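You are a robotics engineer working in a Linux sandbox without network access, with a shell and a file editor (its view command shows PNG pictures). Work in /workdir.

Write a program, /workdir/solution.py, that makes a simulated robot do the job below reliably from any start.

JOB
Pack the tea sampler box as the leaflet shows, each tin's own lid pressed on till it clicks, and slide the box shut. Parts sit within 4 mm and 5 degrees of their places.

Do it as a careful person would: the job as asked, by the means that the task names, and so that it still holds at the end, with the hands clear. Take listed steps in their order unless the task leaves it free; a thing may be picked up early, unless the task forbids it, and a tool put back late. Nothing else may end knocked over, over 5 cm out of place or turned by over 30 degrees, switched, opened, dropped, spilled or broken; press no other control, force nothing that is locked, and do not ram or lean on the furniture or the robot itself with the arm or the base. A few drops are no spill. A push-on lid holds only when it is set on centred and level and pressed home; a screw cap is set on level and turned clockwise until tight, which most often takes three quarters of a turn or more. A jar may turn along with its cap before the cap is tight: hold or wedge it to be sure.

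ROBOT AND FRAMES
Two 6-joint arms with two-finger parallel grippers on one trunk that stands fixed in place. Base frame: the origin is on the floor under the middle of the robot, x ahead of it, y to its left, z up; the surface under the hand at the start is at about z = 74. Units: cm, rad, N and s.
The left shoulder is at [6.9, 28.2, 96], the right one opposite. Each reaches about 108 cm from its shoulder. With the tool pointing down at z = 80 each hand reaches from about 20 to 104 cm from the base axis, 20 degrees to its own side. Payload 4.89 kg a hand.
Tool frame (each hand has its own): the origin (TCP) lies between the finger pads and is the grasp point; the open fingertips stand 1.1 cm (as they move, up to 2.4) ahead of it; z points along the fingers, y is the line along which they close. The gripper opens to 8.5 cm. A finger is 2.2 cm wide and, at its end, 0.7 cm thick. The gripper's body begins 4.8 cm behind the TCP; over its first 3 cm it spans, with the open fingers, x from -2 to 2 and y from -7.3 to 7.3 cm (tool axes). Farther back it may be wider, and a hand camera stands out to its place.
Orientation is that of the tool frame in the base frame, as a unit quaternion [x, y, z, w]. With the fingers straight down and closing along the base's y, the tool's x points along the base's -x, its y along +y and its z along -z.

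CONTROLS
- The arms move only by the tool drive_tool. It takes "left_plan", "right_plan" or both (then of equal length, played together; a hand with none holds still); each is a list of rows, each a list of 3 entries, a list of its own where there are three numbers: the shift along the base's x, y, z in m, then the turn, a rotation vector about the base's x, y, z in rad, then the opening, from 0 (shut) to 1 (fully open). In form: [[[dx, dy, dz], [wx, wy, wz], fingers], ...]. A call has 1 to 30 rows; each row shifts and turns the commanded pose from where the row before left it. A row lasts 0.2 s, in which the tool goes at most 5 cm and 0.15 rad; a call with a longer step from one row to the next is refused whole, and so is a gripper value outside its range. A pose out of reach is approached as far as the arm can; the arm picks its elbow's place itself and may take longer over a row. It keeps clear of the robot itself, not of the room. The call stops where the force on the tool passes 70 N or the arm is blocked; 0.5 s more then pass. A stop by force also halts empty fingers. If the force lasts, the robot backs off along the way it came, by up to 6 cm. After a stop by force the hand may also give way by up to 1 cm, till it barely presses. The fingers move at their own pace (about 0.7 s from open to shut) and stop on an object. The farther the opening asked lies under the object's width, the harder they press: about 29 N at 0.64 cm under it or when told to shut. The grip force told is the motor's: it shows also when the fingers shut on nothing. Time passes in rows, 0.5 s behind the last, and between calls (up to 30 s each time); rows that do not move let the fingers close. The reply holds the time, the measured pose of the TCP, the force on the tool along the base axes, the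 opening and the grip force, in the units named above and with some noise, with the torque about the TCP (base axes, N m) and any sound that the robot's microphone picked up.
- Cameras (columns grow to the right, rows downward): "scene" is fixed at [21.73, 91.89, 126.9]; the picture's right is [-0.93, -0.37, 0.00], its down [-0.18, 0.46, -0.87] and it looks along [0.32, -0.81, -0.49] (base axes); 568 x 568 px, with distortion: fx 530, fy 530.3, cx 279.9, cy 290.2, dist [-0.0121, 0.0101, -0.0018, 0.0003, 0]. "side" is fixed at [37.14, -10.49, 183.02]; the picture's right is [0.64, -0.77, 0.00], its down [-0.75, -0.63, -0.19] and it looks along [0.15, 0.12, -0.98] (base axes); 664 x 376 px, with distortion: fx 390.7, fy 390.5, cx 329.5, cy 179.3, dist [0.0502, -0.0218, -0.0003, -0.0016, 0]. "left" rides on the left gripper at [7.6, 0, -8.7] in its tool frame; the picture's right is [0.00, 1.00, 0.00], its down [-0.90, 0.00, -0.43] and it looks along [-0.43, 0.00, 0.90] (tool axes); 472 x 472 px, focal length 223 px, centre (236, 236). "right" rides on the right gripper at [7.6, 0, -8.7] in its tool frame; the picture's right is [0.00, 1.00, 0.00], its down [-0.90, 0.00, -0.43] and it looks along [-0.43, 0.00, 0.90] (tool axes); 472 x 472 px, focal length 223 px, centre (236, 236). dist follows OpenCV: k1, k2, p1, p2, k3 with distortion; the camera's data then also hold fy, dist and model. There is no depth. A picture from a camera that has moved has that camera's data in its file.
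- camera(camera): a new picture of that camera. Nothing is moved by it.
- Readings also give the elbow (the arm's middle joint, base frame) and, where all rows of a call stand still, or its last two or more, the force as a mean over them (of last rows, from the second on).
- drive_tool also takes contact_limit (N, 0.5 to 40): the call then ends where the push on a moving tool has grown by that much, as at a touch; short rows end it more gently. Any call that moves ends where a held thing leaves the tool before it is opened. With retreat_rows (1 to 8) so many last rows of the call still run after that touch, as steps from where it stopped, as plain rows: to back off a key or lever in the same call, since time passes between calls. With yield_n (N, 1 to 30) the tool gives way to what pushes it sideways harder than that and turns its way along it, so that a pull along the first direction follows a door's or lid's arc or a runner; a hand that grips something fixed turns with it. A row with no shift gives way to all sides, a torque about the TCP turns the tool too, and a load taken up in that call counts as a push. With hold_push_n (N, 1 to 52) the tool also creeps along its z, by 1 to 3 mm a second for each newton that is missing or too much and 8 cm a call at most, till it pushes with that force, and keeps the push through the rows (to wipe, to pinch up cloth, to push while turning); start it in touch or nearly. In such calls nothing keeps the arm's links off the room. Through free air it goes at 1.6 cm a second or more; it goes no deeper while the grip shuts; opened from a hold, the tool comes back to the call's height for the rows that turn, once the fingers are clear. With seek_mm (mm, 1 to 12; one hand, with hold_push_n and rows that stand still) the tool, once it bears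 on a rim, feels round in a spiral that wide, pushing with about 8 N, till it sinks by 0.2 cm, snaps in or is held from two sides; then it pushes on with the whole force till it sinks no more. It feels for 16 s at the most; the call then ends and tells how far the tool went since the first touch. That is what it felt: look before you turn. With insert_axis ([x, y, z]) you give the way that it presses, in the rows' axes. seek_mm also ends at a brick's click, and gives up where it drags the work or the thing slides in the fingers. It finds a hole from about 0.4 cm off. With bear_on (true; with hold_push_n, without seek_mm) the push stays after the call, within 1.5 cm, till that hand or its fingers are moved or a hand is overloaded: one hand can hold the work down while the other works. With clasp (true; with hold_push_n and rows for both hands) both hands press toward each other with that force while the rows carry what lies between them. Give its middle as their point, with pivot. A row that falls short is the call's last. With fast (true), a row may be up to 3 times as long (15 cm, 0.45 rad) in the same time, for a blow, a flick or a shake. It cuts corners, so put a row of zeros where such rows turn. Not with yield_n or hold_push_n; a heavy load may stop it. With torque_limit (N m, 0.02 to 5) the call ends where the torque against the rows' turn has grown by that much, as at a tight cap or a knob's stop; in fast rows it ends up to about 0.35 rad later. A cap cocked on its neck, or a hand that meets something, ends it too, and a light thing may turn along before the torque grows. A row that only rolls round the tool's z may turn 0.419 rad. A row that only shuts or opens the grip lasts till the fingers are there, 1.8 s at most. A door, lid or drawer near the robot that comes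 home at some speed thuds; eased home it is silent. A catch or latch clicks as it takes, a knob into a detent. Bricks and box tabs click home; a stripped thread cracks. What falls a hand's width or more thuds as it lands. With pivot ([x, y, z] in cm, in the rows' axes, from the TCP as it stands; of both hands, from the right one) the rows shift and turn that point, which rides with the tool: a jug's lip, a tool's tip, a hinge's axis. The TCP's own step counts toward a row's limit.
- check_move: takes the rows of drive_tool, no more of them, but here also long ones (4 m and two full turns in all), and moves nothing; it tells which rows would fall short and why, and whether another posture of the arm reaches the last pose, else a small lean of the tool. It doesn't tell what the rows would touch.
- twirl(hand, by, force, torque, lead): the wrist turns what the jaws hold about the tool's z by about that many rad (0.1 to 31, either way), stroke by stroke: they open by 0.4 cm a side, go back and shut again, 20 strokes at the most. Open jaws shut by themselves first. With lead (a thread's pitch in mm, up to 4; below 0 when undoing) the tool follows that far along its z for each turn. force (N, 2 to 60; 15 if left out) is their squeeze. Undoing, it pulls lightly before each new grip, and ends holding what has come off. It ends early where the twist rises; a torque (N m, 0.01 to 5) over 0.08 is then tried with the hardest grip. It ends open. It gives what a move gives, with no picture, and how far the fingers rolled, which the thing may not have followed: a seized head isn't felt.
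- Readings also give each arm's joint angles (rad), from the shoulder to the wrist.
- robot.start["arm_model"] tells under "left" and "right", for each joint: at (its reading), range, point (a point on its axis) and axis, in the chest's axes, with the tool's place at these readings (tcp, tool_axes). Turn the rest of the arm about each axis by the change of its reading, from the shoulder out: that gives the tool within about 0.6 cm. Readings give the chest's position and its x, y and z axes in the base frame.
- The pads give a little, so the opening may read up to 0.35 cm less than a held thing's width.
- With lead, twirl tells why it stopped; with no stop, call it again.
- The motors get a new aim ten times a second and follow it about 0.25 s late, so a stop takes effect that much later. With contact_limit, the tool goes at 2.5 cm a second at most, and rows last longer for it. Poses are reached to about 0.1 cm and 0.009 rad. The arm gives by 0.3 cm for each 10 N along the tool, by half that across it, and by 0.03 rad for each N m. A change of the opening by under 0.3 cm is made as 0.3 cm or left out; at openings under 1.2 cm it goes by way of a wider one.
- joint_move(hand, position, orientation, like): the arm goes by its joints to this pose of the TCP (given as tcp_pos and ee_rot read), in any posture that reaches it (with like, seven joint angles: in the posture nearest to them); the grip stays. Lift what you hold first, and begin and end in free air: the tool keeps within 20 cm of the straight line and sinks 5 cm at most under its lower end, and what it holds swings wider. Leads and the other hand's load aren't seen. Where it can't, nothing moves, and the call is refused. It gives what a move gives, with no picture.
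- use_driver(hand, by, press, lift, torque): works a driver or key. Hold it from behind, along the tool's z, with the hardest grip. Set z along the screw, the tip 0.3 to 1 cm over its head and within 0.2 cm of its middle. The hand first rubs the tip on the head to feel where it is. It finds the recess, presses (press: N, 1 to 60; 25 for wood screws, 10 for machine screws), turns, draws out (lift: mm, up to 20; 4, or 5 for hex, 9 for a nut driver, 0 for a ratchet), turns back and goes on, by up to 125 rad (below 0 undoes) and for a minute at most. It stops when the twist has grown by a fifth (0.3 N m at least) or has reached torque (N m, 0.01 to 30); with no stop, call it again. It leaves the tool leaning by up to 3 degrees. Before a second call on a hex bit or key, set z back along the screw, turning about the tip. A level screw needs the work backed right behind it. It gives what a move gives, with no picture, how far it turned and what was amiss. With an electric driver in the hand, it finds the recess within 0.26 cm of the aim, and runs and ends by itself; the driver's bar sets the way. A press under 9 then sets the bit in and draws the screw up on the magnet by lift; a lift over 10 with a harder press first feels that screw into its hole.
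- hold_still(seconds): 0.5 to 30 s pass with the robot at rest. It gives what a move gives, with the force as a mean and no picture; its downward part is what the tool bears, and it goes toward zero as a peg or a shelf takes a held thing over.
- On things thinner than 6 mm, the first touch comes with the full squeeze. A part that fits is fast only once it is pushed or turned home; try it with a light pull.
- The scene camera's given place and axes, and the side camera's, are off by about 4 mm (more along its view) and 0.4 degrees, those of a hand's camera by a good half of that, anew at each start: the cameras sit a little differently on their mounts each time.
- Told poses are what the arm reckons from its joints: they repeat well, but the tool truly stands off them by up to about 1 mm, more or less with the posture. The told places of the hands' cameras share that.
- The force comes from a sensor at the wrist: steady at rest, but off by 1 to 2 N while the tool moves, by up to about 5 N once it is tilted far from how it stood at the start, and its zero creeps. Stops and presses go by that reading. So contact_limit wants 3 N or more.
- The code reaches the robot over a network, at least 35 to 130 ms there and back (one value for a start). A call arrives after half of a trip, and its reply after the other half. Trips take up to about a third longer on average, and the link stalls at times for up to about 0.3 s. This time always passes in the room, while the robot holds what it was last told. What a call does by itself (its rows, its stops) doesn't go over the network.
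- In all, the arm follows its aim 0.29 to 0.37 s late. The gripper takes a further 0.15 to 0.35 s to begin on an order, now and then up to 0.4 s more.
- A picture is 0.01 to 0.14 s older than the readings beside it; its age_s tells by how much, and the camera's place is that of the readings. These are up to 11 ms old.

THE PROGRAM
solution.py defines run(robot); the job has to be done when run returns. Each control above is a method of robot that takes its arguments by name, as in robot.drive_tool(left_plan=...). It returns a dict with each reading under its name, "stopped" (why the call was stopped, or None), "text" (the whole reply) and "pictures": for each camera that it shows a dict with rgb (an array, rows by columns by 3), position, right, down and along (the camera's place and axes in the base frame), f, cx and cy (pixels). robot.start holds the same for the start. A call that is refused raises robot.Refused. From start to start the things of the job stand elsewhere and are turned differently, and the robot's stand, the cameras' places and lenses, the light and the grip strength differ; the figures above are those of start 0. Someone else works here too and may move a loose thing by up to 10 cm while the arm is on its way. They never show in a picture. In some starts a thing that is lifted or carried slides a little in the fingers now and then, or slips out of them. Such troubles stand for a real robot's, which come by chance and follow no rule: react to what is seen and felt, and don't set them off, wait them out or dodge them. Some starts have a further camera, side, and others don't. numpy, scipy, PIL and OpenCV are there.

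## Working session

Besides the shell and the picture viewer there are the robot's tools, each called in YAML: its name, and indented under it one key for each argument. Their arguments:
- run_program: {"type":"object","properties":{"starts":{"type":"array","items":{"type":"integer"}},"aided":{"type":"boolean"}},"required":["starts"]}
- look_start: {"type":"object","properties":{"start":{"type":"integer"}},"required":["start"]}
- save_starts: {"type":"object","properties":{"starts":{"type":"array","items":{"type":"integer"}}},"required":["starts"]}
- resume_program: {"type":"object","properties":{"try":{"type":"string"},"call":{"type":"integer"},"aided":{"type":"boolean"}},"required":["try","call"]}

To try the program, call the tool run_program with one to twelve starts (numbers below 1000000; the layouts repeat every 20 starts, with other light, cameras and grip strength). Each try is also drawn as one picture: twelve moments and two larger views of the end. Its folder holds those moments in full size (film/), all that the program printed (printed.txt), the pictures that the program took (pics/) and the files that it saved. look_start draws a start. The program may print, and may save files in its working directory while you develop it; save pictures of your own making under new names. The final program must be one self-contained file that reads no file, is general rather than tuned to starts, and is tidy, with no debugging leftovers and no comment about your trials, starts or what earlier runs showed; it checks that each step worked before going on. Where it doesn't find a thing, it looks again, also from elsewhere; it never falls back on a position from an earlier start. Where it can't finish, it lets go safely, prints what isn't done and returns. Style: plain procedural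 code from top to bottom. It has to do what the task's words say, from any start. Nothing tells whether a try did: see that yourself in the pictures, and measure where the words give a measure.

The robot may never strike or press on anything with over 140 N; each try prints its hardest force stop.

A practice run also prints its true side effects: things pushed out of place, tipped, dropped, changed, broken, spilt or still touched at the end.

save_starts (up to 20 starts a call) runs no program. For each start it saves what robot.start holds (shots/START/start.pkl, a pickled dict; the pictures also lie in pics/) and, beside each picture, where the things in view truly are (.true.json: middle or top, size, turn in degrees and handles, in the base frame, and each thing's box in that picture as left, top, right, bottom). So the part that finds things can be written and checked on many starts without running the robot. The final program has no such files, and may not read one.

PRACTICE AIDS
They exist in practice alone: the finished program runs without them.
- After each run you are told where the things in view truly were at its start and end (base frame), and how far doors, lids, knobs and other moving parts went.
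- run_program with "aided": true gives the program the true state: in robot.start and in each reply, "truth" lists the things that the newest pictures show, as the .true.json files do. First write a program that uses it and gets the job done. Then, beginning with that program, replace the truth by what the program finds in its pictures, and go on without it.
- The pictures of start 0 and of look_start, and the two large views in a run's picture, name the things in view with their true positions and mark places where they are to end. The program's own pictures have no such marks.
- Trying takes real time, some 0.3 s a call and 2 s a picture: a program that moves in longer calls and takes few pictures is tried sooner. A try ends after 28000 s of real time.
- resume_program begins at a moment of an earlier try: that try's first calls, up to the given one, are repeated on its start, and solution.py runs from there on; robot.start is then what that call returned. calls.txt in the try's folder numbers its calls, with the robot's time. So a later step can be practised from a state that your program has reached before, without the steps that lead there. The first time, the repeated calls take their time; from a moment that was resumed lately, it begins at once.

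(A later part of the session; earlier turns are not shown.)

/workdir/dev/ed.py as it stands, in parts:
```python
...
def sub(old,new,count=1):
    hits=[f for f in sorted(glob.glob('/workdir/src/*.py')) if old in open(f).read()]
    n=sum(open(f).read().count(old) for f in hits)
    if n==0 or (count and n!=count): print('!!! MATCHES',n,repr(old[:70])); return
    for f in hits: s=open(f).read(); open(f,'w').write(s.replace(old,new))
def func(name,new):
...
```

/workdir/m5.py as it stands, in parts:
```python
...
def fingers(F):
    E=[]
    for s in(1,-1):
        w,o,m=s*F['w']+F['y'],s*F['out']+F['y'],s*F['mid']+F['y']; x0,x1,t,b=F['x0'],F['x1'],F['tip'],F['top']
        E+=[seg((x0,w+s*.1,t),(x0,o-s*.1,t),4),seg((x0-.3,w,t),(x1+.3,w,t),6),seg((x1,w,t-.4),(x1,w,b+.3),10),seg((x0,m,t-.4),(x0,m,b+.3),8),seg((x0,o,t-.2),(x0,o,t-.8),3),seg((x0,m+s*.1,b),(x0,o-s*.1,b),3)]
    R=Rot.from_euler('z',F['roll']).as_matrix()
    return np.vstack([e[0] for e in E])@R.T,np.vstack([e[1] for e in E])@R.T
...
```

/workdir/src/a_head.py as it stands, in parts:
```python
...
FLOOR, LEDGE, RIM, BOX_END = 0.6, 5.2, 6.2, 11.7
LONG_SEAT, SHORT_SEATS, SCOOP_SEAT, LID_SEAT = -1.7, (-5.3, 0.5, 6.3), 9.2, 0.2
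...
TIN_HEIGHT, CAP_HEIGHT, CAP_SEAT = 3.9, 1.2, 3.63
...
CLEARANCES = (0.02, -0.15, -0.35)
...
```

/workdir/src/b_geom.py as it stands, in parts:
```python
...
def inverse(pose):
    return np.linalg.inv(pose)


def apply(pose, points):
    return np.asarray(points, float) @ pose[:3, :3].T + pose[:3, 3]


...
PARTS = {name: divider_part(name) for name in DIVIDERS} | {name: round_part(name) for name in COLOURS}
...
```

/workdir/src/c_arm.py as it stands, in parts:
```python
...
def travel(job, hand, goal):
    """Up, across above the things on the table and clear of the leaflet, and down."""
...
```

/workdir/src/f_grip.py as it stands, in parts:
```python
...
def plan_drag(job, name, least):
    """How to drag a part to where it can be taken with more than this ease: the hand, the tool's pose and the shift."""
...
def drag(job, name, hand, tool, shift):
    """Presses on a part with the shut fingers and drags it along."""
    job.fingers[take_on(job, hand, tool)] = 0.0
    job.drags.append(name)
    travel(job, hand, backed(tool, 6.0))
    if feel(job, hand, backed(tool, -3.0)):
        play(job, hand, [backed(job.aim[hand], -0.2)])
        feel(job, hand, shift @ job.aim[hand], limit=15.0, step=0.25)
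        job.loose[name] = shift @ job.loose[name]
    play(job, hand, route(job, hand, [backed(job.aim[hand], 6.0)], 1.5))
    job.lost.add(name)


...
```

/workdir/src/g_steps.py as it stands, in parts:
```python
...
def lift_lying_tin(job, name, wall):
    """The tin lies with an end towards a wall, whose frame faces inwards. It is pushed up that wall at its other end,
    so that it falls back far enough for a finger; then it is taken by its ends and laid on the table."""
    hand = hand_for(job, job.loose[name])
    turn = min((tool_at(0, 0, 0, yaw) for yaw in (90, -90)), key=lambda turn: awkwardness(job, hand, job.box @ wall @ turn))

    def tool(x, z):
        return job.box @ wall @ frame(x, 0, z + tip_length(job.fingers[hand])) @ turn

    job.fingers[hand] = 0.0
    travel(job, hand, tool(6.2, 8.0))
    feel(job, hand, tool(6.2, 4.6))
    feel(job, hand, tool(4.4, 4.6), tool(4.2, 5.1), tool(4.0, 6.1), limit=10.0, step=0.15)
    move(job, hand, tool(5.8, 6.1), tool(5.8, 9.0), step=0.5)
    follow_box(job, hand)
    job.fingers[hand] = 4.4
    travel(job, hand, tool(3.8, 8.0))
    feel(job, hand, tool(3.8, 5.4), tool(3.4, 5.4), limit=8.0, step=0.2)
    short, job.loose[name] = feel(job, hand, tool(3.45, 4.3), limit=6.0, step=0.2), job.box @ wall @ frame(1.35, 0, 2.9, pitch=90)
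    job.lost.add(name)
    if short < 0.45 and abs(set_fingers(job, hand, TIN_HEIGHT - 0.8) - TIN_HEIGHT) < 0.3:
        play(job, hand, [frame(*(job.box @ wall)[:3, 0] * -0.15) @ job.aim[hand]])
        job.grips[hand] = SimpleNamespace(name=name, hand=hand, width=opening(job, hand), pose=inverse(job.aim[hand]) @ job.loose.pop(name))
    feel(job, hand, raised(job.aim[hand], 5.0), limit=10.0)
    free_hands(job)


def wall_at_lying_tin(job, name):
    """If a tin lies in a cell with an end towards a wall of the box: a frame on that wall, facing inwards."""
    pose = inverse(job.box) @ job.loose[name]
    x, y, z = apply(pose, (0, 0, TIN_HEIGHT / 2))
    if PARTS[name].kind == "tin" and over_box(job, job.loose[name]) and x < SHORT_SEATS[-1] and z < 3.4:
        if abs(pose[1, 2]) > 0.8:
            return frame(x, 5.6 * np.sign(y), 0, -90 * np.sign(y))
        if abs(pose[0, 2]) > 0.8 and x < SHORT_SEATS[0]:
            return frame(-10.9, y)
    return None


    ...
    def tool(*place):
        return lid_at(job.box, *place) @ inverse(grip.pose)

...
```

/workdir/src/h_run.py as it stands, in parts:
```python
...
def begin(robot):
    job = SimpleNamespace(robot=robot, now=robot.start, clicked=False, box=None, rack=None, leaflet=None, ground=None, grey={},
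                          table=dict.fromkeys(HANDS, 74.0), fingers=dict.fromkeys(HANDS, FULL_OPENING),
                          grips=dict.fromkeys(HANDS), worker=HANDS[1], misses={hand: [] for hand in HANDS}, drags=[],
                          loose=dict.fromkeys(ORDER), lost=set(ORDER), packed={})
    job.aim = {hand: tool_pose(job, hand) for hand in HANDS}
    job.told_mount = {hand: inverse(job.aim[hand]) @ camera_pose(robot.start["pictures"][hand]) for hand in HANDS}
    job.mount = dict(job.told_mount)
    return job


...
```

```bash
cd /workdir && grep -n "over_box" src/*.py && ls runs/050_start60/*.pkl | head -40 && sed -n '/#2[2-6][0-9] /p' runs/050_start60/log.txt | tail -30; cat dev/ed.py; cat build.sh; cat dev/trace.py | head -150
```

```text
src/e_search.py:85:def over_box(job, pose):
src/e_search.py:95:            if score > 0.33 and not over_box(job, pose):
src/e_search.py:122:        if sure > 0.5 and not over_box(job, pose):
src/e_search.py:363:    poses += [job.box @ seat for seat in part.seats[:1] if over_box(job, place)]
src/e_search.py:369:        pose, up = laid_flat(name, trials[-1][1], table + FLOOR * over_box(job, pose))
src/f_grip.py:98:        may_drag = clearance == CLEARANCES[0] and job.drags.count(name) < 3 and not over_box(job, job.loose[name])
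src/f_grip.py:144:    if tilt_of(pose) < 4 and abs(pose[2, 3] - job.table[hand] - level) < 0.3 and not over_box(job, pose):
src/g_steps.py:206:    if PARTS[name].kind == "tin" and over_box(job, job.loose[name]) and x < SHORT_SEATS[-1] and z < 3.4:
src/g_steps.py:276:        others = [(pose, thing) for pose, thing in things(job) if pose is not job.box and not over_box(job, pose)]
runs/050_start60/find_257.pkl
runs/050_start60/find_322.pkl
runs/050_start60/find_389.pkl
runs/050_start60/find_454.pkl
runs/050_start60/find_519.pkl
runs/050_start60/find_586.pkl
runs/050_start60/find_651.pkl
runs/050_start60/find_716.pkl
runs/050_start60/find_781.pkl
runs/050_start60/find_848.pkl
runs/050_start60/find_915.pkl
runs/050_start60/fits.pkl
runs/050_start60/state_0.pkl
runs/050_start60/state_105.pkl
runs/050_start60/state_133.pkl
runs/050_start60/state_157.pkl
runs/050_start60/state_179.pkl
runs/050_start60/state_199.pkl
runs/050_start60/state_207.pkl
runs/050_start60/state_257.pkl
runs/050_start60/state_272.pkl
runs/050_start60/state_322.pkl
runs/050_start60/state_337.pkl
runs/050_start60/state_389.pkl
runs/050_start60/state_404.pkl
runs/050_start60/state_454.pkl
runs/050_start60/state_469.pkl
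runs/050_start60/state_519.pkl
runs/050_start60/state_52.pkl
runs/050_start60/state_534.pkl
runs/050_start60/state_586.pkl
runs/050_start60/state_601.pkl
runs/050_start60/state_651.pkl
runs/050_start60/state_666.pkl
runs/050_start60/state_716.pkl
runs/050_start60/state_731.pkl
runs/050_start60/state_781.pkl
runs/050_start60/state_79.pkl
runs/050_start60/state_796.pkl
runs/050_start60/state_848.pkl
  #257 refind_box FILLED_BOX 0.95 [-0.03 -0.02  0.    0.    0.    0.13]
  #257 found 12s 0.40 base[71.11 12.06 76.33] box[-5.28  8.35  2.33] tilt 90 yaw -89
#257 t=376 lift_lying_tin ['mint tin']
  #260 l lim 4.0 box[-5.33 -0.61  6.97] F[0.1 0.1 0.2] w0.0  
  #261 l lim 10.0 box[-5.31  1.59  8.46] F[-0.1  0.1 -0.2] w0.0  
  #268 refind_box FILLED_BOX 0.98 [ 0. -0.  0.  0.  0.  0.]
import glob,sys
def sub(old,new,count=1):
    hits=[f for f in sorted(glob.glob('/workdir/src/*.py')) if old in open(f).read()]
    n=sum(open(f).read().count(old) for f in hits)
    if n==0 or (count and n!=count): print('!!! MATCHES',n,repr(old[:70])); return
    for f in hits: s=open(f).read(); open(f,'w').write(s.replace(old,new))
def func(name,new):
    import re
    for f in sorted(glob.glob('/workdir/src/*.py')):
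        s=open(f).read(); m=re.search(r'^def '+name+r'\(.*?(?=^\S|\Z)',s,re.S|re.M)
        if m:
            m=re.search(r'^def '+name+r'\(.*?\n(?=\n\n|\Z)',s,re.S|re.M)
            open(f,'w').write(s[:m.start()]+(new.strip('\n')+'\n' if new else '')+s[m.end()+(0 if new else 2):]); return
    print('!!! NO FUNC',name)
#!/bin/bash
# build.sh [dev [state.pkl|- 'python lines']]   ('-': the lines are appended at top level)
cd /workdir; cat src/*.py > solution.py
if [ "$1" = dev ]; then cat dev/trace.py >> solution.py; fi
if [ "$2" = - ]; then echo "$3" >> solution.py
elif [ -n "$2" ]; then python3 - "$2" "$3" >> solution.py <<'PY'
import sys,base64,zlib,re,textwrap
b=base64.b64encode(zlib.compress(open(sys.argv[1],'rb').read())).decode()
print(f"def resumed(robot):\n    job = restore(robot, '{b}', {re.findall(r'state_([0-9]+)',sys.argv[1])[0]})\n"+textwrap.indent(sys.argv[2],'    '))
PY
fi
python3 -m py_compile solution.py


# ================= development tracing (not part of the final program)
import pickle, sys, time, base64, zlib, traceback
np.set_printoptions(precision=2, suppress=True, linewidth=200)
DEV = SimpleNamespace(calls=0, job=None, fits=[], drops={}, log=[], finds=[], armed=None, truth=None, tries=8, go_on=False, most=1400)
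def say(*a): DEV.log.append(' '.join(map(str, a)))
class Counting:
    def __init__(s, r): s.r = r; s.start = r.start; s.Refused = r.Refused
    def __getattr__(s, k):
        f = getattr(s.r, k)
        def g(**kw):
            j = DEV.job
            if k == 'check_move':
                DEV.calls += 1; out = f(**kw); say('  check', list(kw)[0], out['text'][-120:].replace('\n', ' ')); return out
            DEV.calls += 1
            if DEV.calls > DEV.most: raise KeyboardInterrupt('too many calls')
            h = 'left' if 'left_plan' in kw or kw.get('hand') == 'left' else 'right'
            cut = None
            if k == 'drive_tool' and DEV.armed and j.grips[h] and 'contact_limit' not in kw and len(kw[h + '_plan']) > 5:
                rows = kw[h + '_plan']; cut = max(1, min(len(rows) - 1, int(DEV.armed * len(rows)) - 2)); DEV.armed = None
                j.fingers[h] = j.grips[h].width + 0.7
                rows = (rows + [[[0, 0, 0], [0, 0, 0], 0]] * 3)[:min(30, cut + 4)]
                kw[h + '_plan'] = rows[:cut] + [[a, b, j.fingers[h] / FULL_OPENING] for a, b, _ in rows[cut:]]
            out = f(**kw)
            if k == 'camera': DEV.truth = out.get('truth')
            if cut: out['stopped'] = 'TEST DROP: the held thing left the tool'
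            if k != 'camera':
                lim = kw.get('contact_limit')
                if getattr(DEV, 'joints', False) or 'short' in out['text'] or 'reach' in out['text']: say(f"  #{DEV.calls} {h[0]} JOINTS {np.degrees(out[h + '_joint angles']).round()} tcp {np.array(out[h + '_tcp_pos'])} z {Rotation.from_quat(out[h + '_ee_rot']).as_matrix()[:, 2]} x {Rotation.from_quat(out[h + '_ee_rot']).as_matrix()[:, 0]}", ' '.join(l for l in out['text'].split('\n') if 'short' in l or 'reach' in l)[:250])
                if lim or out['stopped'] or out.get('heard'):
                    p = np.array(out[h + '_tcp_pos']); q = apply(inverse(j.box), p) if j and j.box is not None else p
                    say(f"  #{DEV.calls} {h[0]} lim {lim} box{q} F{np.array(out[h + '_ft_force'])} w{out[h + '_gripper_width']} {(out['stopped'] or '').replace('the force on the tool changed by as much as was asked', 'TOUCH').replace('stopped in ', '').split('; the commanded')[0][:200]} {out.get('heard') or ''}")
            return out
        return g
_begin = begin
def begin(robot):
    if hasattr(DEV, 'chance'):
        rng = np.random.default_rng(int(np.asarray(robot.start['pictures']['left']['rgb']).sum()))
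        DEV.drops = {n: [float(rng.uniform(*DEV.span))] for n in ORDER if rng.uniform() < DEV.chance.get(PARTS[n].kind, 0)}
    DEV.job = _begin(Counting(robot)); return DEV.job
_take = take
def take(job, hand):
    v = _take(job, hand); v.call = DEV.calls; v.truth = DEV.truth
    if v.truth: true_places(v.truth)
    return v
DEV.told = {}
def true_places(truth):
    b = next((t for t in truth if t['name'] == 'sampler box'), None)
    if b is None: return
    B = inverse(frame(*b['centre'][:2], 74, b['yaw'])); out = []
    for t in truth:
        p = apply(B, t['centre']); n = t['name']
        if n == 'sampler box' or abs(p[0]) > 12 or abs(p[1]) > 7 or p[2] > 6.5: continue
        if n[:-4] in CELLS: g = CELLS[n[:-4]]
        elif n == 'long divider': g = (LONG_SEAT, 0)
        elif n == 'short divider': g = (min(SHORT_SEATS, key=lambda s: abs(s - p[0])), 0); n += str(g[0])
        elif n == 'caddy scoop': g = (9.2, 0)
        elif n == 'sliding lid': g = (.2, 0)
        else: continue
        d = np.r_[p[:2] - g, p[2]]
        if n not in DEV.told or np.abs(DEV.told[n] - d).max() > 0.12:
            DEV.told[n] = d; out.append(f"{n} ({d[0]:.2f} {d[1]:.2f} z{d[2]:.1f} t{t['tilt']}" + (f" y{wrap(t['yaw'] - b['yaw']):.0f})" if n[:-4] not in CELLS else ")"))
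        DEV.last = getattr(DEV, 'last', {}); DEV.last[n] = (d, t['tilt'])
    if out: say(f"  #{DEV.calls} TRUE", '; '.join(out))
def _name(th):
    return next((k for k, v in globals().items() if v is th), 'other')
def _logged(fn):
    def g(job, views, thing, pose, *a, **k):
        p, s = fn(job, views, thing, pose, *a, **k); who = sys._getframe(1).f_code.co_name
        if who not in ('fit_widely', 'best_fit', 'weigh', '<listcomp>') and not (who == 'look_over' and fn is _fit):
            d = twist(pose, p); d[3:] *= 57.3
            for v in views: DEV.fits.append((v.call, v.hand, _name(thing), pose, p, s, v.width, job.mount[v.hand], job.told_mount[v.hand]))
            say(f"  #{views[-1].call} {who} {_name(thing)} {s:.2f} {d}")
        return p, s
    return g
_fit = fit; fit = _logged(fit); fit_widely = _logged(fit_widely)
def _state(job): return {k: v for k, v in vars(job).items() if k not in ('robot', 'now')}
def _traced(name):
    f = globals()[name]
    def g(job, *a, **k):
        words = [x for x in a if isinstance(x, (str, int, float))]
        if name in STEPS_SAVED:
            pickle.dump(_state(job), open(f'state_{DEV.calls}.pkl', 'wb')); say(f"#{DEV.calls} t={job.now['clock']:.0f} {name} {words}")
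        if name == 'find_askew':
            pickle.dump((_state(job), [SimpleNamespace(**{**vars(v), 'rgb': np.uint8(np.round(v.rgb))}) for v in a[0]], a[1], a[2]), open(f'find_{DEV.calls}.pkl', 'wb'))
        if name == 'put_in' and DEV.drops.get(a[0].name): DEV.armed = DEV.drops[a[0].name].pop(0)
        t = time.time()
        try: out = f(job, *a, **k)
        except (TypeError, ValueError, KeyError, AttributeError, IndexError, NameError) as e:
            if not hasattr(e, 'told'): print(traceback.format_exc()[-400:]); e.told = 1
            raise
        except Trouble as e:
            if name == 'pack' and DEV.go_on: print('SKIPPED', a[0], e); job.loose.pop(a[0], 0); job.packed[a[0]] = PARTS[a[0]].seats[0]; return
            if not hasattr(e, 'told'): say(f"  #{DEV.calls} TROUBLE in {name}: {e}"); e.told = 1
            raise
        if name == 'find_askew': say(f"  #{DEV.calls} found {time.time() - t:.0f}s", None if out[1] is None else f"{out[0]:.2f} base{apply(out[1], PARTS[a[1]].middle)} box{apply(inverse(job.box) @ out[1], PARTS[a[1]].middle)} tilt {tilt_of(out[1]):.0f} yaw {yaw_of(out[1]):.0f}")
        if name == 'plan_drag': say(f"  drag {time.time() - t:.0f}s", out and f"{out[0]} at box{apply(inverse(job.box), out[1][:3, 3])} by box{job.box[:3, :3].T @ out[2][:3, 3]}")
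        if name == 'pinches_on' and out and sys._getframe(1).f_code.co_name != 'plan_drag': say(f"  pinches {len(out)} {time.time() - t:.0f}s", out and f"best {out[0][0]:.2f} w{out[0][2]}")
        if name == 'plan_handover': say(f"  handover {time.time() - t:.0f}s", out and f"ease {out[0][0]:.2f} w{out[0][2]} pinch at {out[0][1][:3, 3]} z {out[0][1][:3, 2]} meet {out[3][:3, 3]}")
        if name == 'set_fingers' and job.fingers[a[0]] < out - 0.15: say(f"  #{DEV.calls} {a[0][0]} fingers {a[1]:.2f} -> {out} grip {job.now[a[0] + '_grip_force']}")
        if name == 'set_fingers' and np.linalg.norm(job.now[a[0] + '_ft_force']) > 3: say(f"  #{DEV.calls} {a[0][0]} opened {a[1]:.2f} -> {out} F{np.array(job.now[a[0] + '_ft_force'])}")
        if name == 'survey': say('  box', job.box[:3, 3], round(yaw_of(job.box), 1), 'lost', job.lost)
        if name == 'tint' and sys._getframe(1).f_code.co_name == 'check_kind': n = job.grips[a[0][0].hand].name; say('  kind', n, {k[:4]: round(float(mismatch(k, *out)), 2) for k in COLOURS if k[-3:] == n[-3:]}, round(float(out[1]), 2))
        if name == 'turn_for_lid' and out: say('  turn', out)
        return out
    globals()[name] = g
STEPS_SAVED = ['lift_lying_tin', 'survey', 'pack', 'relocate', 'make_room_for_lid', 'fetch_askew', 'insert_lid']
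for _k in STEPS_SAVED + ['set_fingers', 'find_askew', 'put_in', 'fetch', 'press_cap', 'pinches_on', 'plan_handover', 'plan_drag', 'turn_for_lid', 'free_hands', 'tint']: _traced(_k)
INSERTS['lid'] = insert_lid
_run = run
def run(robot):
    try:
        (resumed if 'resumed' in globals() else _run)(robot)
    except BaseException:
        e = traceback.format_exc(); print(e[-40:] if 'too many calls' in e else e[-330:])
    pickle.dump(_state(DEV.job), open(f'state_{DEV.calls}.pkl', 'wb')); pickle.dump(DEV.fits, open('fits.pkl', 'wb')); open('log.txt', 'w').write('\n'.join(DEV.log) + '\n')
    print('calls', DEV.calls, 'clock', DEV.job.now['clock'])
    if hasattr(DEV, 'last'): print('off:', ' '.join(f"{n[:3]}{n[-3:]} {np.hypot(*d[:2]):.2f}" for n, (d, t) in DEV.last.items() if np.hypot(*d[:2]) > 0.25 or t > 2))
def restore(robot, blob, calls):
    job = SimpleNamespace(robot=Counting(robot), now=robot.start, **pickle.loads(zlib.decompress(base64.b64decode(blob))))
    job.drags = getattr(job, 'drags', [])
    DEV.job = job; DEV.calls = calls; return job
```

```bash
cd /workdir && cat src/d_vision.py; sed -n 245,275p src/b_geom.py
```

```text
# ---------------------------------------------------------------- seeing

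def camera_pose(picture):
    axes = np.array([picture["right"], picture["down"], picture["along"]], float).T
    pose = frame(*picture["position"])
    pose[:3, :3] = Rotation.from_matrix(axes).as_matrix()
    return pose


def take(job, hand):
    """A picture from a hand's camera, with the tool's pose and opening at that moment."""
    picture = job.robot.camera(camera=hand)["pictures"][hand]
    return SimpleNamespace(hand=hand, rgb=cv2.GaussianBlur(np.asarray(picture["rgb"], np.float32), (0, 0), 0.7),
                           tool=camera_pose(picture) @ inverse(job.told_mount[hand]), width=opening(job, hand),
                           f=picture["f"], centre=np.array([picture["cx"], picture["cy"]]) - 0.5)


def eye(job, view):
    return view.tool @ job.mount[view.hand]


def pixels(view, points):
    """Where points in the camera's frame show."""
    return view.centre + view.f * points[..., :2] / np.maximum(points[..., 2:], 0.1)


def sample(image, at):
    at = np.asarray(at, np.float32)
    return cv2.remap(image, at[..., 0], at[..., 1], cv2.INTER_CUBIC, borderMode=cv2.BORDER_REPLICATE)


def hidden(origin, points, blocks):
    """Which points the blocks hide from an eye at origin."""
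    rays = origin - points
    rays[np.abs(rays) < 1e-9] = 1e-9
    low = (blocks[None, :, 0::2] + 0.04 - points[:, None]) / rays[:, None]
    high = (blocks[None, :, 1::2] - 0.04 - points[:, None]) / rays[:, None]
    enter, leave = np.minimum(low, high).max(2), np.maximum(low, high).min(2)
    return ((leave > enter) & (leave > 0) & (enter < 1)).any(1)


def in_sight(job, view, points, covers=()):
    """Which points (base frame) the picture shows. Covers are the poses and shapes of things that may be in the way."""
    camera = eye(job, view)
    at = pixels(view, apply(inverse(camera), points))
    seen = (at.min(1) > 5) & (at.max(1) < len(view.rgb) - 6)
    for pose, blocks in [(view.tool, gripper_blocks(view.width))] + [(pose, thing.blocks) for pose, thing in covers]:
        seen &= ~hidden(apply(inverse(pose), camera[:3, 3]), apply(inverse(pose), points), blocks)
    return seen


def edges_in_sight(job, view, thing, pose, covers=()):
    points = thing.edges[:, :3]
    seen = in_sight(job, view, apply(pose, points), [(pose, thing), *covers])
    if thing.outline:
        beyond = 2 * points - apply(inverse(pose), eye(job, view)[:3, 3])
        seen &= ~hidden(beyond, points, thing.blocks) | (thing.edges[:, 6] != ANY_STEP)
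    return thing.edges[seen]


def find_edges(view, to_camera, edges, reach):
    """Looks across each edge for its step in colour or its thin line. Returns the pixel, the normal and a weight."""
    at = pixels(view, apply(to_camera, edges[:, :3]))
    along = unit(pixels(view, apply(to_camera, edges[:, :3] + 0.02 * edges[:, 3:6])) - at)
    normal = along[:, ::-1] * [1, -1]
    offsets = np.arange(-reach - 2, reach + 2.01, 0.25)
    across = at[:, None] + offsets[None, :, None] * normal[:, None]
    profile = sum(sample(view.rgb, across + k * along[:, None]) for k in (-1.2, 0, 1.2)) / 3
    change, offsets = profile[:, 8:-4] - profile[:, 4:-8], offsets[7:-7]
    steps = np.linalg.norm(change, axis=2) * ((change.sum(2) <= 0) | (edges[:, 6:] != DARK_ON_LEFT))
    lines = np.sqrt(np.maximum(((profile[:, 6:-6] - profile[:, :-12]) * (profile[:, 6:-6] - profile[:, 12:])).sum(2), 0))
    slope = np.where(edges[:, 6:] == THIN_LINE, 2 * lines, steps)
    before, middle, after = slope[:, :-2], slope[:, 1:-1], slope[:, 2:]
    score = np.where((middle > before) & (middle >= after), middle * np.exp(-0.85 * (offsets / reach) ** 2), 0)
    best = np.arange(len(at)), score.argmax(1)
    vertex = (before[best] - after[best]) / (2 * (before[best] - 2 * middle[best] + after[best]) - 1e-6)
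    found = at + (offsets[best[1]] + 0.25 * np.clip(vertex, -0.5, 0.5))[:, None] * normal
    return found, normal, np.where(score[best] > 2.5, np.minimum(1.0, middle[best] / 14), 0) ** 2


def align(terms, layout, spread, reaches, guess=0.0):
    """Finds the unknowns that lay edges onto pictures. Terms are pairs of a view and edges; layout(unknowns) gives
    each term's transform into its camera. Returns the unknowns and, for each term, which edges are confirmed."""
    spread = np.array(spread, float)
    x = np.zeros(len(spread)) + guess
    for reach in reaches:
        found = [find_edges(view, to_camera, edges, reach)
                 for (view, edges), to_camera in zip(terms, layout(x * spread))]
        strength = np.concatenate([weights for _, _, weights in found])

        def misses(trial):
            return np.concatenate([((pixels(view, apply(to_camera, edges[:, :3])) - at) * normal).sum(1) for
                                   (view, edges), to_camera, (at, normal, _) in zip(terms, layout(trial * spread), found)])

        slopes = np.stack([(misses(x + step) - misses(x)) / 0.01 for step in 0.01 * np.eye(len(x))], 1)
        for _ in range(5):
            miss = misses(x)
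            weighted = slopes.T * strength / (1 + (miss / (0.28 * reach)) ** 2)
            x = x - np.linalg.solve(weighted @ slopes + 0.5 * np.eye(len(x)), weighted @ miss + 0.5 * x)
    confirmed = (np.abs(misses(x)) < 0.8) & (strength > 0.1)
    return x * spread, np.split(confirmed, np.cumsum([len(edges) for _, edges in terms])[:-1])


def fit(job, views, thing, pose, spread, reaches=(4, 2.5, 1.5), covers=()):
    """Refines a thing's pose. Spread tells how far each shift and turn (rad), in its own frame, may be off.
    Returns the pose and the share of its edges that the pictures confirm."""
    terms = [(view, edges_in_sight(job, view, thing, pose, covers)) for view in views]
    terms = [(view, edges) for view, edges in terms if len(edges) >= 6]
    if not terms:
        return pose, 0.0
    to_cameras = [inverse(eye(job, view)) @ pose for view, _ in terms]
    step, confirmed = align(terms, lambda x: [to_camera @ nudge(x) for to_camera in to_cameras], spread, reaches)
    return pose @ nudge(step), float(np.concatenate(confirmed).mean())


def fit_widely(job, views, thing, pose, spread, offsets, covers=()):
    """The best of several fits that begin at these offsets from the pose; the pose itself is given a head start."""
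    trials = [fit(job, views, thing, pose @ offset, spread, (5, 3, 1.5), covers) for offset in [np.eye(4), *offsets]]
    return max(trials, key=lambda trial: trial[1] + 0.08 * (trial is trials[0]))


def viewpoint(point, height, yaw, ahead=9.0):
    """The tool pose whose camera, that high above the point, sees it so many degrees ahead of straight down."""
    return tool_at(*point[:2], point[2] + height - 8.7, yaw) @ frame(x=height * np.tan(np.radians(ahead)) - 7.6)


def look(job, hand, tool):
    """Takes a picture from this pose, or from as near to it as the arm reaches."""
    towards_ease = unit(np.array([50, SIDE[hand] * 30, tool[2, 3]]) - tool[:3, 3])
    tools = [frame(*(distance * towards_ease)) @ tool for distance in range(30)]
    attempt(job, travel, hand, next((tool for tool in tools if posture(hand, tool)[1] > 3.0), tool))
    rest(job, hand)
    return take(job, hand)


def calibrate_on_fingers(job, hand, views):
    """Works out how the camera sits on its hand from the open fingers."""
    terms, mount = [(view, OPEN_PADS) for view in views], job.told_mount[hand]
    trials = [align(terms, lambda x: [inverse(mount @ nudge(x))] * len(terms), MOUNT_SPREAD, (5, 3.5, 2.5, 1.5),
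                    [a, b, 0, 0, 0, 0]) for a in (0, -1, 1) for b in (0, -1, 1)]
    job.mount[hand] = mount @ nudge(max(trials, key=lambda trial: np.mean(trial[1]))[0])


def calibrate_on_box(job, hand, views):
    """Refines that with several sights of the empty box. Returns the share of its edges that are confirmed."""
    mount, box = job.mount[hand], job.box
    terms = [(view, OPEN_PADS) for view in views] * 2
    terms += [(view, edges_in_sight(job, view, EMPTY_BOX, box)) for view in views]

    def layout(x):
        to_camera = inverse(mount @ nudge(x[:6]))
        placed = box @ nudge([*x[6:9], 0, 0, x[9]])
        return [to_camera] * 2 * len(views) + [to_camera @ inverse(view.tool) @ placed for view in views]

    x, confirmed = align(terms, layout, MOUNT_SPREAD + [1.0, 1.0, 1.0, 0.05], (4, 2.5, 1.5, 1.5))
    job.mount[hand], job.box = mount @ nudge(x[:6]), box @ nudge([*x[6:9], 0, 0, x[9]])
    job.table[hand] = job.box[2, 3]
    return float(np.concatenate(confirmed[-len(views):]).mean())


                                       for z, margin in enumerate(np.minimum(0.2 * np.arange(28), 0.6))])
OPEN_PADS = mirrored(line((1.1, 4.22, 0.70), (1.1, 4.80, 0.70), 5), line((0.8, 4.11, 0.69), (-0.5, 4.11, 0.69), 6),
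                     line((-0.78, 4.11, 0.2), (-0.78, 4.11, -2.4), 10), line((1.1, 4.4, 0.3), (1.1, 4.4, -2.5), 8),
                     line((1.1, 4.91, 0.5), (1.1, 4.91, -0.1), 3))


# ---------------------------------------------------------------- the parts

def part_of(kind, seen, whole, middle, holds, width, seats, spins, pinches):
    """Seen and whole: its shape from above and from any side. Holds: the tool's poses in its frame from which it can be
    put in, the best first. Seats: its poses in the box. Spins: the turns that leave it alike. Pinches: further places
    to take it by, as a point, the direction in which the fingers close and the width there."""
    return SimpleNamespace(kind=kind, seen=seen, whole=whole, middle=np.array(middle, float), holds=holds, width=width,
                           seats=seats, spins=spins, pinches=pinches)


def divider_part(name):
    z, is_long = DIVIDER_HEIGHT - 1.5 + tip_length(0.4), name == DIVIDERS[0]
    half = LONG_HALF if is_long else SHORT_HALF
    places = np.linspace(1.2 - half, half - 1.2, 9 if is_long else 7)
    pinches = [((x, 0, DIVIDER_HEIGHT / 2), (0, 0, 1), DIVIDER_HEIGHT) for x in places]
    pinches += [((x, 0, height), (0, 1, 0), 0.4) for x in (0.6 - half, *places[1::2], half - 0.6) for height in (0.6, 3.0)]
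    if is_long:
        return part_of("long", LONG, LONG_BOARD, (0, 0, 1.8), [tool_at(0, 0, z, yaw) for yaw in (0, 180)], 0.4,
                       [frame(LONG_SEAT, 0, FLOOR)], [0], pinches)
    seats = [frame(SHORT_SEATS[DIVIDERS.index(name) - 1], 0, FLOOR, yaw) for yaw in (90, -90)]
    return part_of("short", SHORT, SHORT_BOARD, (0, 0, 1.8), [tool_at(-1.7, 0, z)], 0.4, seats, [0, 180], pinches)


def round_part(name):
    """Fingers reach into a corner cell only slantwise and set off towards the middle of the box."""
```

```bash
cd /workdir && python3 - <<'E'
exec(open('dev/ed.py').read())
func('over_box','''
def over_box(job, pose, point=(0, 0, 0)):
    x, y, _ = np.abs(apply(inverse(job.box) @ pose, point))
    return x < 12.5 and y < 7.2
''')
sub("table + FLOOR * over_box(job, pose))","table + FLOOR * over_box(job, pose, part.middle))")
sub("""        may_drag = clearance == CLEARANCES[0] and job.drags.count(name) < 3 and not over_box(job, job.loose[name])
        if ease < 0 and may_drag and (plan := plan_drag(job, name, ease + 0.5)):
""","""        may_drag = job.nudged.count(name) < 3 and not over_box(job, job.loose[name], PARTS[name].middle)
        if ease < 0 and clearance == CLEARANCES[0] and may_drag and (plan := plan_drag(job, name, ease + 0.5)):
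""")
sub("job.drags.append(name)","job.nudged.append(name)")
sub("drags=[],","nudged=[],")
sub("""    x, y, z = apply(pose, (0, 0, TIN_HEIGHT / 2))
    if PARTS[name].kind == "tin" and over_box(job, job.loose[name]) and x < SHORT_SEATS[-1] and z < 3.4:
""","""    x, y, z = apply(pose, (0, 0, TIN_HEIGHT / 2))
    if PARTS[name].kind == "tin" and -10.9 < x < SHORT_SEATS[-1] and abs(y) < 5.6 and z < 3.4 and job.nudged.count(name) < 6:
""")
sub("""    job.fingers[hand] = 0.0
    travel(job, hand, tool(6.2, 8.0))
""","""    job.fingers[hand] = 0.0
    job.nudged.append(name)
    travel(job, hand, tool(6.2, 8.0))
""")
E
sed -i "s/job.drags = getattr(job, 'drags', \[\])/job.nudged = getattr(job, 'nudged', [])/" dev/trace.py
grep -n "drags" src/*.py dev/trace.py; sed -n '/#19[0-9] /,/#257 t/p' runs/050_start60/log.txt | tail -20
./build.sh dev runs/050_start60/state_207.pkl 'DEV.most=DEV.calls+250; job.lost.add("mint tin"); pack(job,"mint tin")'
```

```text
src/f_grip.py:127:    """Presses on a part with the shut fingers and drags it along."""
src/g_steps.py:288:    """Where the lid could not get in, drags the box round its middle by the wall at its open end."""
  #191 l lim 4.0 box[-7.69 -2.34  6.55] F[ 0.2 -0.3 -0.4] w4.28  
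  #196 TRUE blue pea tin (-0.05 -0.06 z2.5 t0)
  #199 refind_box FILLED_BOX 0.93 [ 0.03 -0.    0.    0.    0.   -0.05]
  #199 look_over TIN 1.00 [ 0.01  0.02 -0.07 -0.19  0.18  0.  ]
#199 t=301 pack ['mint tin']
  #201 spot TIN 1.00 [-0.14  0.1   0.    0.    0.    0.  ]
  #202 l lim 6.0 box[-17.92  -3.71   7.28] F[-0.1 -0.4  0.3] w5.85  
  #205 l lim 5.0 box[-17.95  -3.68   5.2 ] F[0.2 0.1 0.1] w5.85  
  #206 l fingers 3.55 -> 4.23 grip 19.7
  #207 l lim None box[-2.84  3.39 12.76] F[ 0.2  0.  -0.2] w3.56 row 19 (left hand): the held thing left the tool 
  #207 TROUBLE in put_in: the mint tin slipped out of the fingers
#207 t=316 relocate ['mint tin']
#207 t=316 survey []
  box [62.85  6.62 74.  ] -89.3 lost {'mint tin'}
  #257 refind_box FILLED_BOX 0.95 [-0.03 -0.02  0.    0.    0.    0.13]
  #257 found 12s 0.40 base[71.11 12.06 76.33] box[-5.28  8.35  2.33] tilt 90 yaw -89
#257 t=376 lift_lying_tin ['mint tin']
```

resume_program:
  try: "050_start60"
  call: 207
  aided: true

```text
start 60: the program ran to its end; ended at 456 s after 84 calls; force stops 0; side effects: none; picture: runs/051_start60/film.png
truly, at the start (base frame, cm): sampler box middle [62.8, 6.7, 77.1], turned -89.0 degrees; long divider middle [57.3, -24.5, 76.4], turned -92.0 degrees; short divider middle [45.3, -23.9, 76.4], turned -92.0 degrees; short divider middle [49.3, -24.1, 76.4], turned -92.0 degrees; short divider middle [53.3, -24.2, 76.4], turned -92.0 degrees; rooibos tin middle [66.4, 31.2, 75.9], turned -167.0 degrees; mint tin middle [58.8, 24.6, 75.9], turned 95.0 degrees; hibiscus tin middle [76.0, 7.2, 75.9], turned 117.0 degrees; blue pea tin middle [73.5, 23.3, 75.9], turned -38.0 degrees; fennel tin middle [58.8, 33.3, 75.9], turned -58.0 degrees; cacao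 tin middle [81.4, 33.3, 75.9], turned -127.0 degrees; caddy scoop middle [69.8, -12.2, 74.9], turned 135.0 degrees; sliding lid middle [44.1, 8.8, 74.9], turned -90.0 degrees; rooibos lid middle [76.7, 43.8, 74.6], turned 2.0 degrees; mint lid middle [41.2, 31.0, 74.6], turned 12.0 degrees; hibiscus lid middle [46.0, 50.3, 74.6], turned 15.0 degrees
truly, at the end (base frame, cm): sampler box middle [62.8, 6.7, 77.1], turned -89.0 degrees; long divider middle [62.7, 8.3, 76.4], turned -89.0 degrees; short divider middle [62.9, 0.4, 76.4], turned -179.0 degrees; short divider middle [62.8, 6.1, 76.4], turned -179.0 degrees; short divider middle [62.7, 12.0, 76.4], turned -179.0 degrees; rooibos tin middle [65.6, 14.8, 76.5], turned -126.0 degrees; mint tin middle [65.8, 9.1, 76.5], turned 118.0 degrees; hibiscus tin middle [76.0, 7.2, 75.9], turned 117.0 degrees; blue pea tin middle [59.7, 14.9, 76.5], turned -80.0 degrees; fennel tin middle [58.8, 33.3, 75.9], turned -58.0 degrees; cacao tin middle [81.4, 33.3, 75.9], turned -127.0 degrees; caddy scoop middle [69.8, -12.2, 74.9], turned 135.0 degrees; sliding lid middle [44.1, 8.8, 74.9], turned -90.0 degrees; rooibos lid middle [76.7, 43.8, 74.6], turned 2.0 degrees; mint lid middle [41.2, 31.0, 74.6], turned 12.0 degrees; hibiscus lid middle [46.0, 50.3, 74.6], turned 15.0 degrees
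calls 291 clock 455.7
off:
```

```bash
cd /workdir && cat > dev/offs.py <<'E'
import glob,re,sys,numpy as np,collections
D=collections.defaultdict(list)
for f in sorted(glob.glob('runs/*/log.txt')):
    n=int(f.split('/')[1][:3])
    if n<int(sys.argv[1]): continue
    s=open(f).read()
    if 'insert_lid' not in s or '#0 ' not in s: continue
    last={}
    for l in s.split('\n'):
        if ' TRUE ' in l:
            for m in re.finditer(r'([a-z][a-z0-9 .\-]+?) \((-?[0-9.]+) (-?[0-9.]+) z([0-9.]+) t([0-9.]+)( y-?[0-9]+)?\)',l.split(' TRUE ')[1]):
                last[m.group(1).strip()]=(float(m.group(2)),float(m.group(3)),float(m.group(4)),float(m.group(6)[2:]) if m.group(6) else 0,f.split('/')[1])
    for k,v in last.items(): D[k].append(v)
for k,v in D.items():
    a=np.array([x[:4] for x in v]); r=np.hypot(a[:,0],a[:,1]); ok=r<1
    w=np.argsort(-r*ok)[:3]
    print(f"{k:18s} n{ok.sum()} mean {a[ok,:2].mean(0).round(2)} sd {a[ok,:2].std(0).round(2)} yawsd {a[ok,3].std():.1f} worst", [(v[i][4],v[i][0],v[i][1]) for i in w])
E
python3 dev/offs.py 36
```

```text
long divider       n15 mean [-0.03 -0.  ] sd [0.07 0.05] yawsd 0.4 worst [('050_start67', -0.12, -0.08), ('050_start87', -0.11, -0.07), ('043_start58', -0.1, -0.07)]
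short divider-5.3  n15 mean [-0.02  0.01] sd [0.04 0.04] yawsd 88.2 worst [('043_start53', -0.1, 0.01), ('050_start77', -0.1, -0.01), ('050_start71', -0.0, 0.09)]
short divider0.5   n15 mean [-0.    0.01] sd [0.04 0.07] yawsd 88.0 worst [('050_start77', -0.1, -0.11), ('043_start59', 0.02, 0.14), ('050_start91', 0.1, -0.02)]
short divider6.3   n15 mean [-0.    0.01] sd [0.04 0.06] yawsd 88.0 worst [('043_start59', 0.06, 0.13), ('050_start68', 0.09, 0.08), ('050_start77', -0.0, -0.11)]
rooibos tin        n15 mean [-0.03  0.04] sd [0.12 0.14] yawsd 0.0 worst [('050_start87', -0.32, 0.0), ('050_start90', 0.0, -0.28), ('050_start91', 0.2, 0.18)]
blue pea tin       n15 mean [-0.01 -0.01] sd [0.11 0.11] yawsd 0.0 worst [('043_start59', -0.19, 0.2), ('050_start90', -0.05, -0.24), ('050_start91', 0.2, 0.08)]
mint tin           n15 mean [-0.02  0.03] sd [0.11 0.08] yawsd 0.0 worst [('050_start79', -0.26, 0.05), ('050_start92', -0.16, 0.14), ('050_start91', 0.2, -0.02)]
fennel tin         n15 mean [-0.08  0.03] sd [0.13 0.07] yawsd 0.0 worst [('050_start79', -0.27, 0.0), ('050_start92', 0.24, 0.1), ('043_start58', -0.25, 0.05)]
hibiscus tin       n15 mean [0.07 0.02] sd [0.09 0.11] yawsd 0.0 worst [('043_start53', 0.15, -0.24), ('050_start91', 0.21, 0.08), ('050_start79', 0.19, 0.08)]
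cacao tin          n15 mean [0.04 0.05] sd [0.08 0.07] yawsd 0.0 worst [('050_start91', 0.21, 0.17), ('050_start71', 0.15, 0.14), ('050_start67', 0.09, 0.15)]
rooibos lid        n15 mean [-0.01  0.04] sd [0.11 0.13] yawsd 0.0 worst [('050_start87', -0.32, 0.0), ('050_start90', 0.0, -0.28), ('043_start59', 0.12, 0.21)]
mint lid           n15 mean [0.01 0.04] sd [0.13 0.1 ] yawsd 0.0 worst [('050_start79', -0.26, 0.05), ('043_start59', 0.16, 0.2), ('050_start71', 0.2, 0.08)]
hibiscus lid       n15 mean [0.04 0.04] sd [0.09 0.11] yawsd 0.0 worst [('043_start56', 0.1, 0.2), ('043_start59', 0.0, 0.21), ('043_start53', 0.15, -0.14)]
caddy scoop        n15 mean [0.14 0.01] sd [0.08 0.16] yawsd 1.0 worst [('043_start53', 0.11, -0.44), ('050_start90', 0.3, 0.2), ('050_start91', 0.21, 0.17)]
sliding lid        n15 mean [-0.03 -0.01] sd [0.04 0.07] yawsd 0.0 worst [('050_start71', -0.1, -0.1), ('043_start59', -0.09, 0.09), ('050_start67', -0.09, 0.09)]
```

```bash
cd /workdir; for r in 043_start53 050_start90 050_start77 050_start91; do echo == $r; sed -n "/pack \['scoop'\]/,\$p" runs/$r/log.txt | grep -v "refind_box" | cut -c1-190 | grep -i -E "scoop|lim 4.0|opened|TROUBLE|insert_lid" | head -24; done
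```

```text
== 043_start53
#534 t=891 pack ['scoop']
  #537 spot SCOOP 1.00 [0.01 0.17 0.   0.   0.   0.05]
  #542 TROUBLE in put_in: the scoop slipped out of the fingers
#542 t=915 relocate ['scoop']
  #546 TRUE caddy scoop (0.11 -0.44 z1.5 t0 y0)
  box [70.22  5.51 73.98] -90.9 lost {'scoop'}
  #599 TROUBLE in fetch: the fingers missed the scoop
#599 t=1010 relocate ['scoop']
  box [70.22  5.49 73.98] -90.9 lost {'scoop'}
  #656 TROUBLE in fetch: the fingers missed the scoop
#656 t=1105 relocate ['scoop']
  box [70.21  5.5  73.98] -91.0 lost {'scoop'}
  #712 TROUBLE in fetch: the fingers missed the scoop
#712 t=1192 relocate ['scoop']
  box [70.21  5.5  73.98] -91.0 lost {'scoop'}
  #770 TROUBLE in fetch: the fingers missed the scoop
#770 t=1289 relocate ['scoop']
  box [70.22  5.5  73.98] -90.9 lost {'scoop'}
  #824 TROUBLE in fetch: the fingers missed the scoop
#824 t=1370 relocate ['scoop']
  box [70.23  5.49 73.98] -91.0 lost {'scoop'}
  #882 TROUBLE in fetch: the fingers missed the scoop
#882 t=1472 relocate ['scoop']
  box [70.22  5.49 73.98] -90.9 lost {'scoop'}
== 050_start90
#541 t=898 pack ['scoop']
  #544 spot SCOOP 0.74 [0.06 0.09 0.   0.   0.   0.3 ]
  #554 measure_grip SCOOP 0.73 [-0.11 -0.06  0.56  0.19  0.32  0.  ]
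  #556 r lim 4.0 box[ 8.27 -2.53  3.97] F[-0.2 -0.5  0.3] w0.29 row 20 (right hand): TOUCH 
  #561 TRUE caddy scoop (0.30 0.03 z1.5 t0 y-1)
  #564 look_over SCOOP 0.74 [-0.17  0.19  0.08 -0.19  0.16  0.31]
#571 t=958 insert_lid []
  #578 insert_lid SLIDER 0.90 [ 0.11  0.12 -0.18  0.89 -0.32  0.02]
== 050_start77
#496 t=764 pack ['scoop']
  #499 spot SCOOP 0.78 [-0.09  0.04  0.    0.    0.   -0.58]
  #506 measure_grip SCOOP 0.75 [ 0.06 -0.02  0.05  0.04  0.22 -0.  ]
  #506 measure_grip SCOOP 0.75 [ 0.05  0.    0.   -0.    0.   -0.  ]
  #508 r lim 4.0 box[ 8.29 -2.48  4.  ] F[-1.1 -0.4  1.1] w0.28  
  #513 TRUE fennel tin (-0.25 0.05 z2.5 t0); caddy scoop (0.20 0.04 z1.5 t0 y1)
  #516 look_over SCOOP 0.86 [-0.04  0.2  -0.    0.02 -0.05  1.19]
#522 t=805 insert_lid []
  #529 insert_lid SLIDER 0.93 [ 0.11 -0.09 -0.09 -0.05 -0.04  0.04]
== 050_start91
#453 t=681 pack ['scoop']
  #456 spot SCOOP 0.91 [ 0.04 -0.07  0.    0.    0.    0.22]
  #464 measure_grip SCOOP 0.81 [-0.04 -0.03  0.13 -0.15 -0.27  0.01]
  #464 measure_grip SCOOP 0.73 [-0.04  0.    0.    0.   -0.   -0.  ]
  #467 r lim 4.0 box[ 8.18 -2.52  3.9 ] F[-1.7  0.2  2.2] w0.29  
  #472 TRUE rooibos tin (0.20 0.18 z2.5 t0); hibiscus tin (0.21 0.08 z2.5 t0); cacao tin (0.21 0.17 z2.5 t0); caddy scoop (0.21 0.17 z1.5 t0 y2)
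  #475 look_over SCOOP 0.85 [-0.1   0.22 -0.01  0.07  0.03  1.33]
#481 t=729 insert_lid []
  #488 insert_lid SLIDER 0.85 [ 0.06  0.09 -0.07  0.08 -0.8   0.1 ]
```

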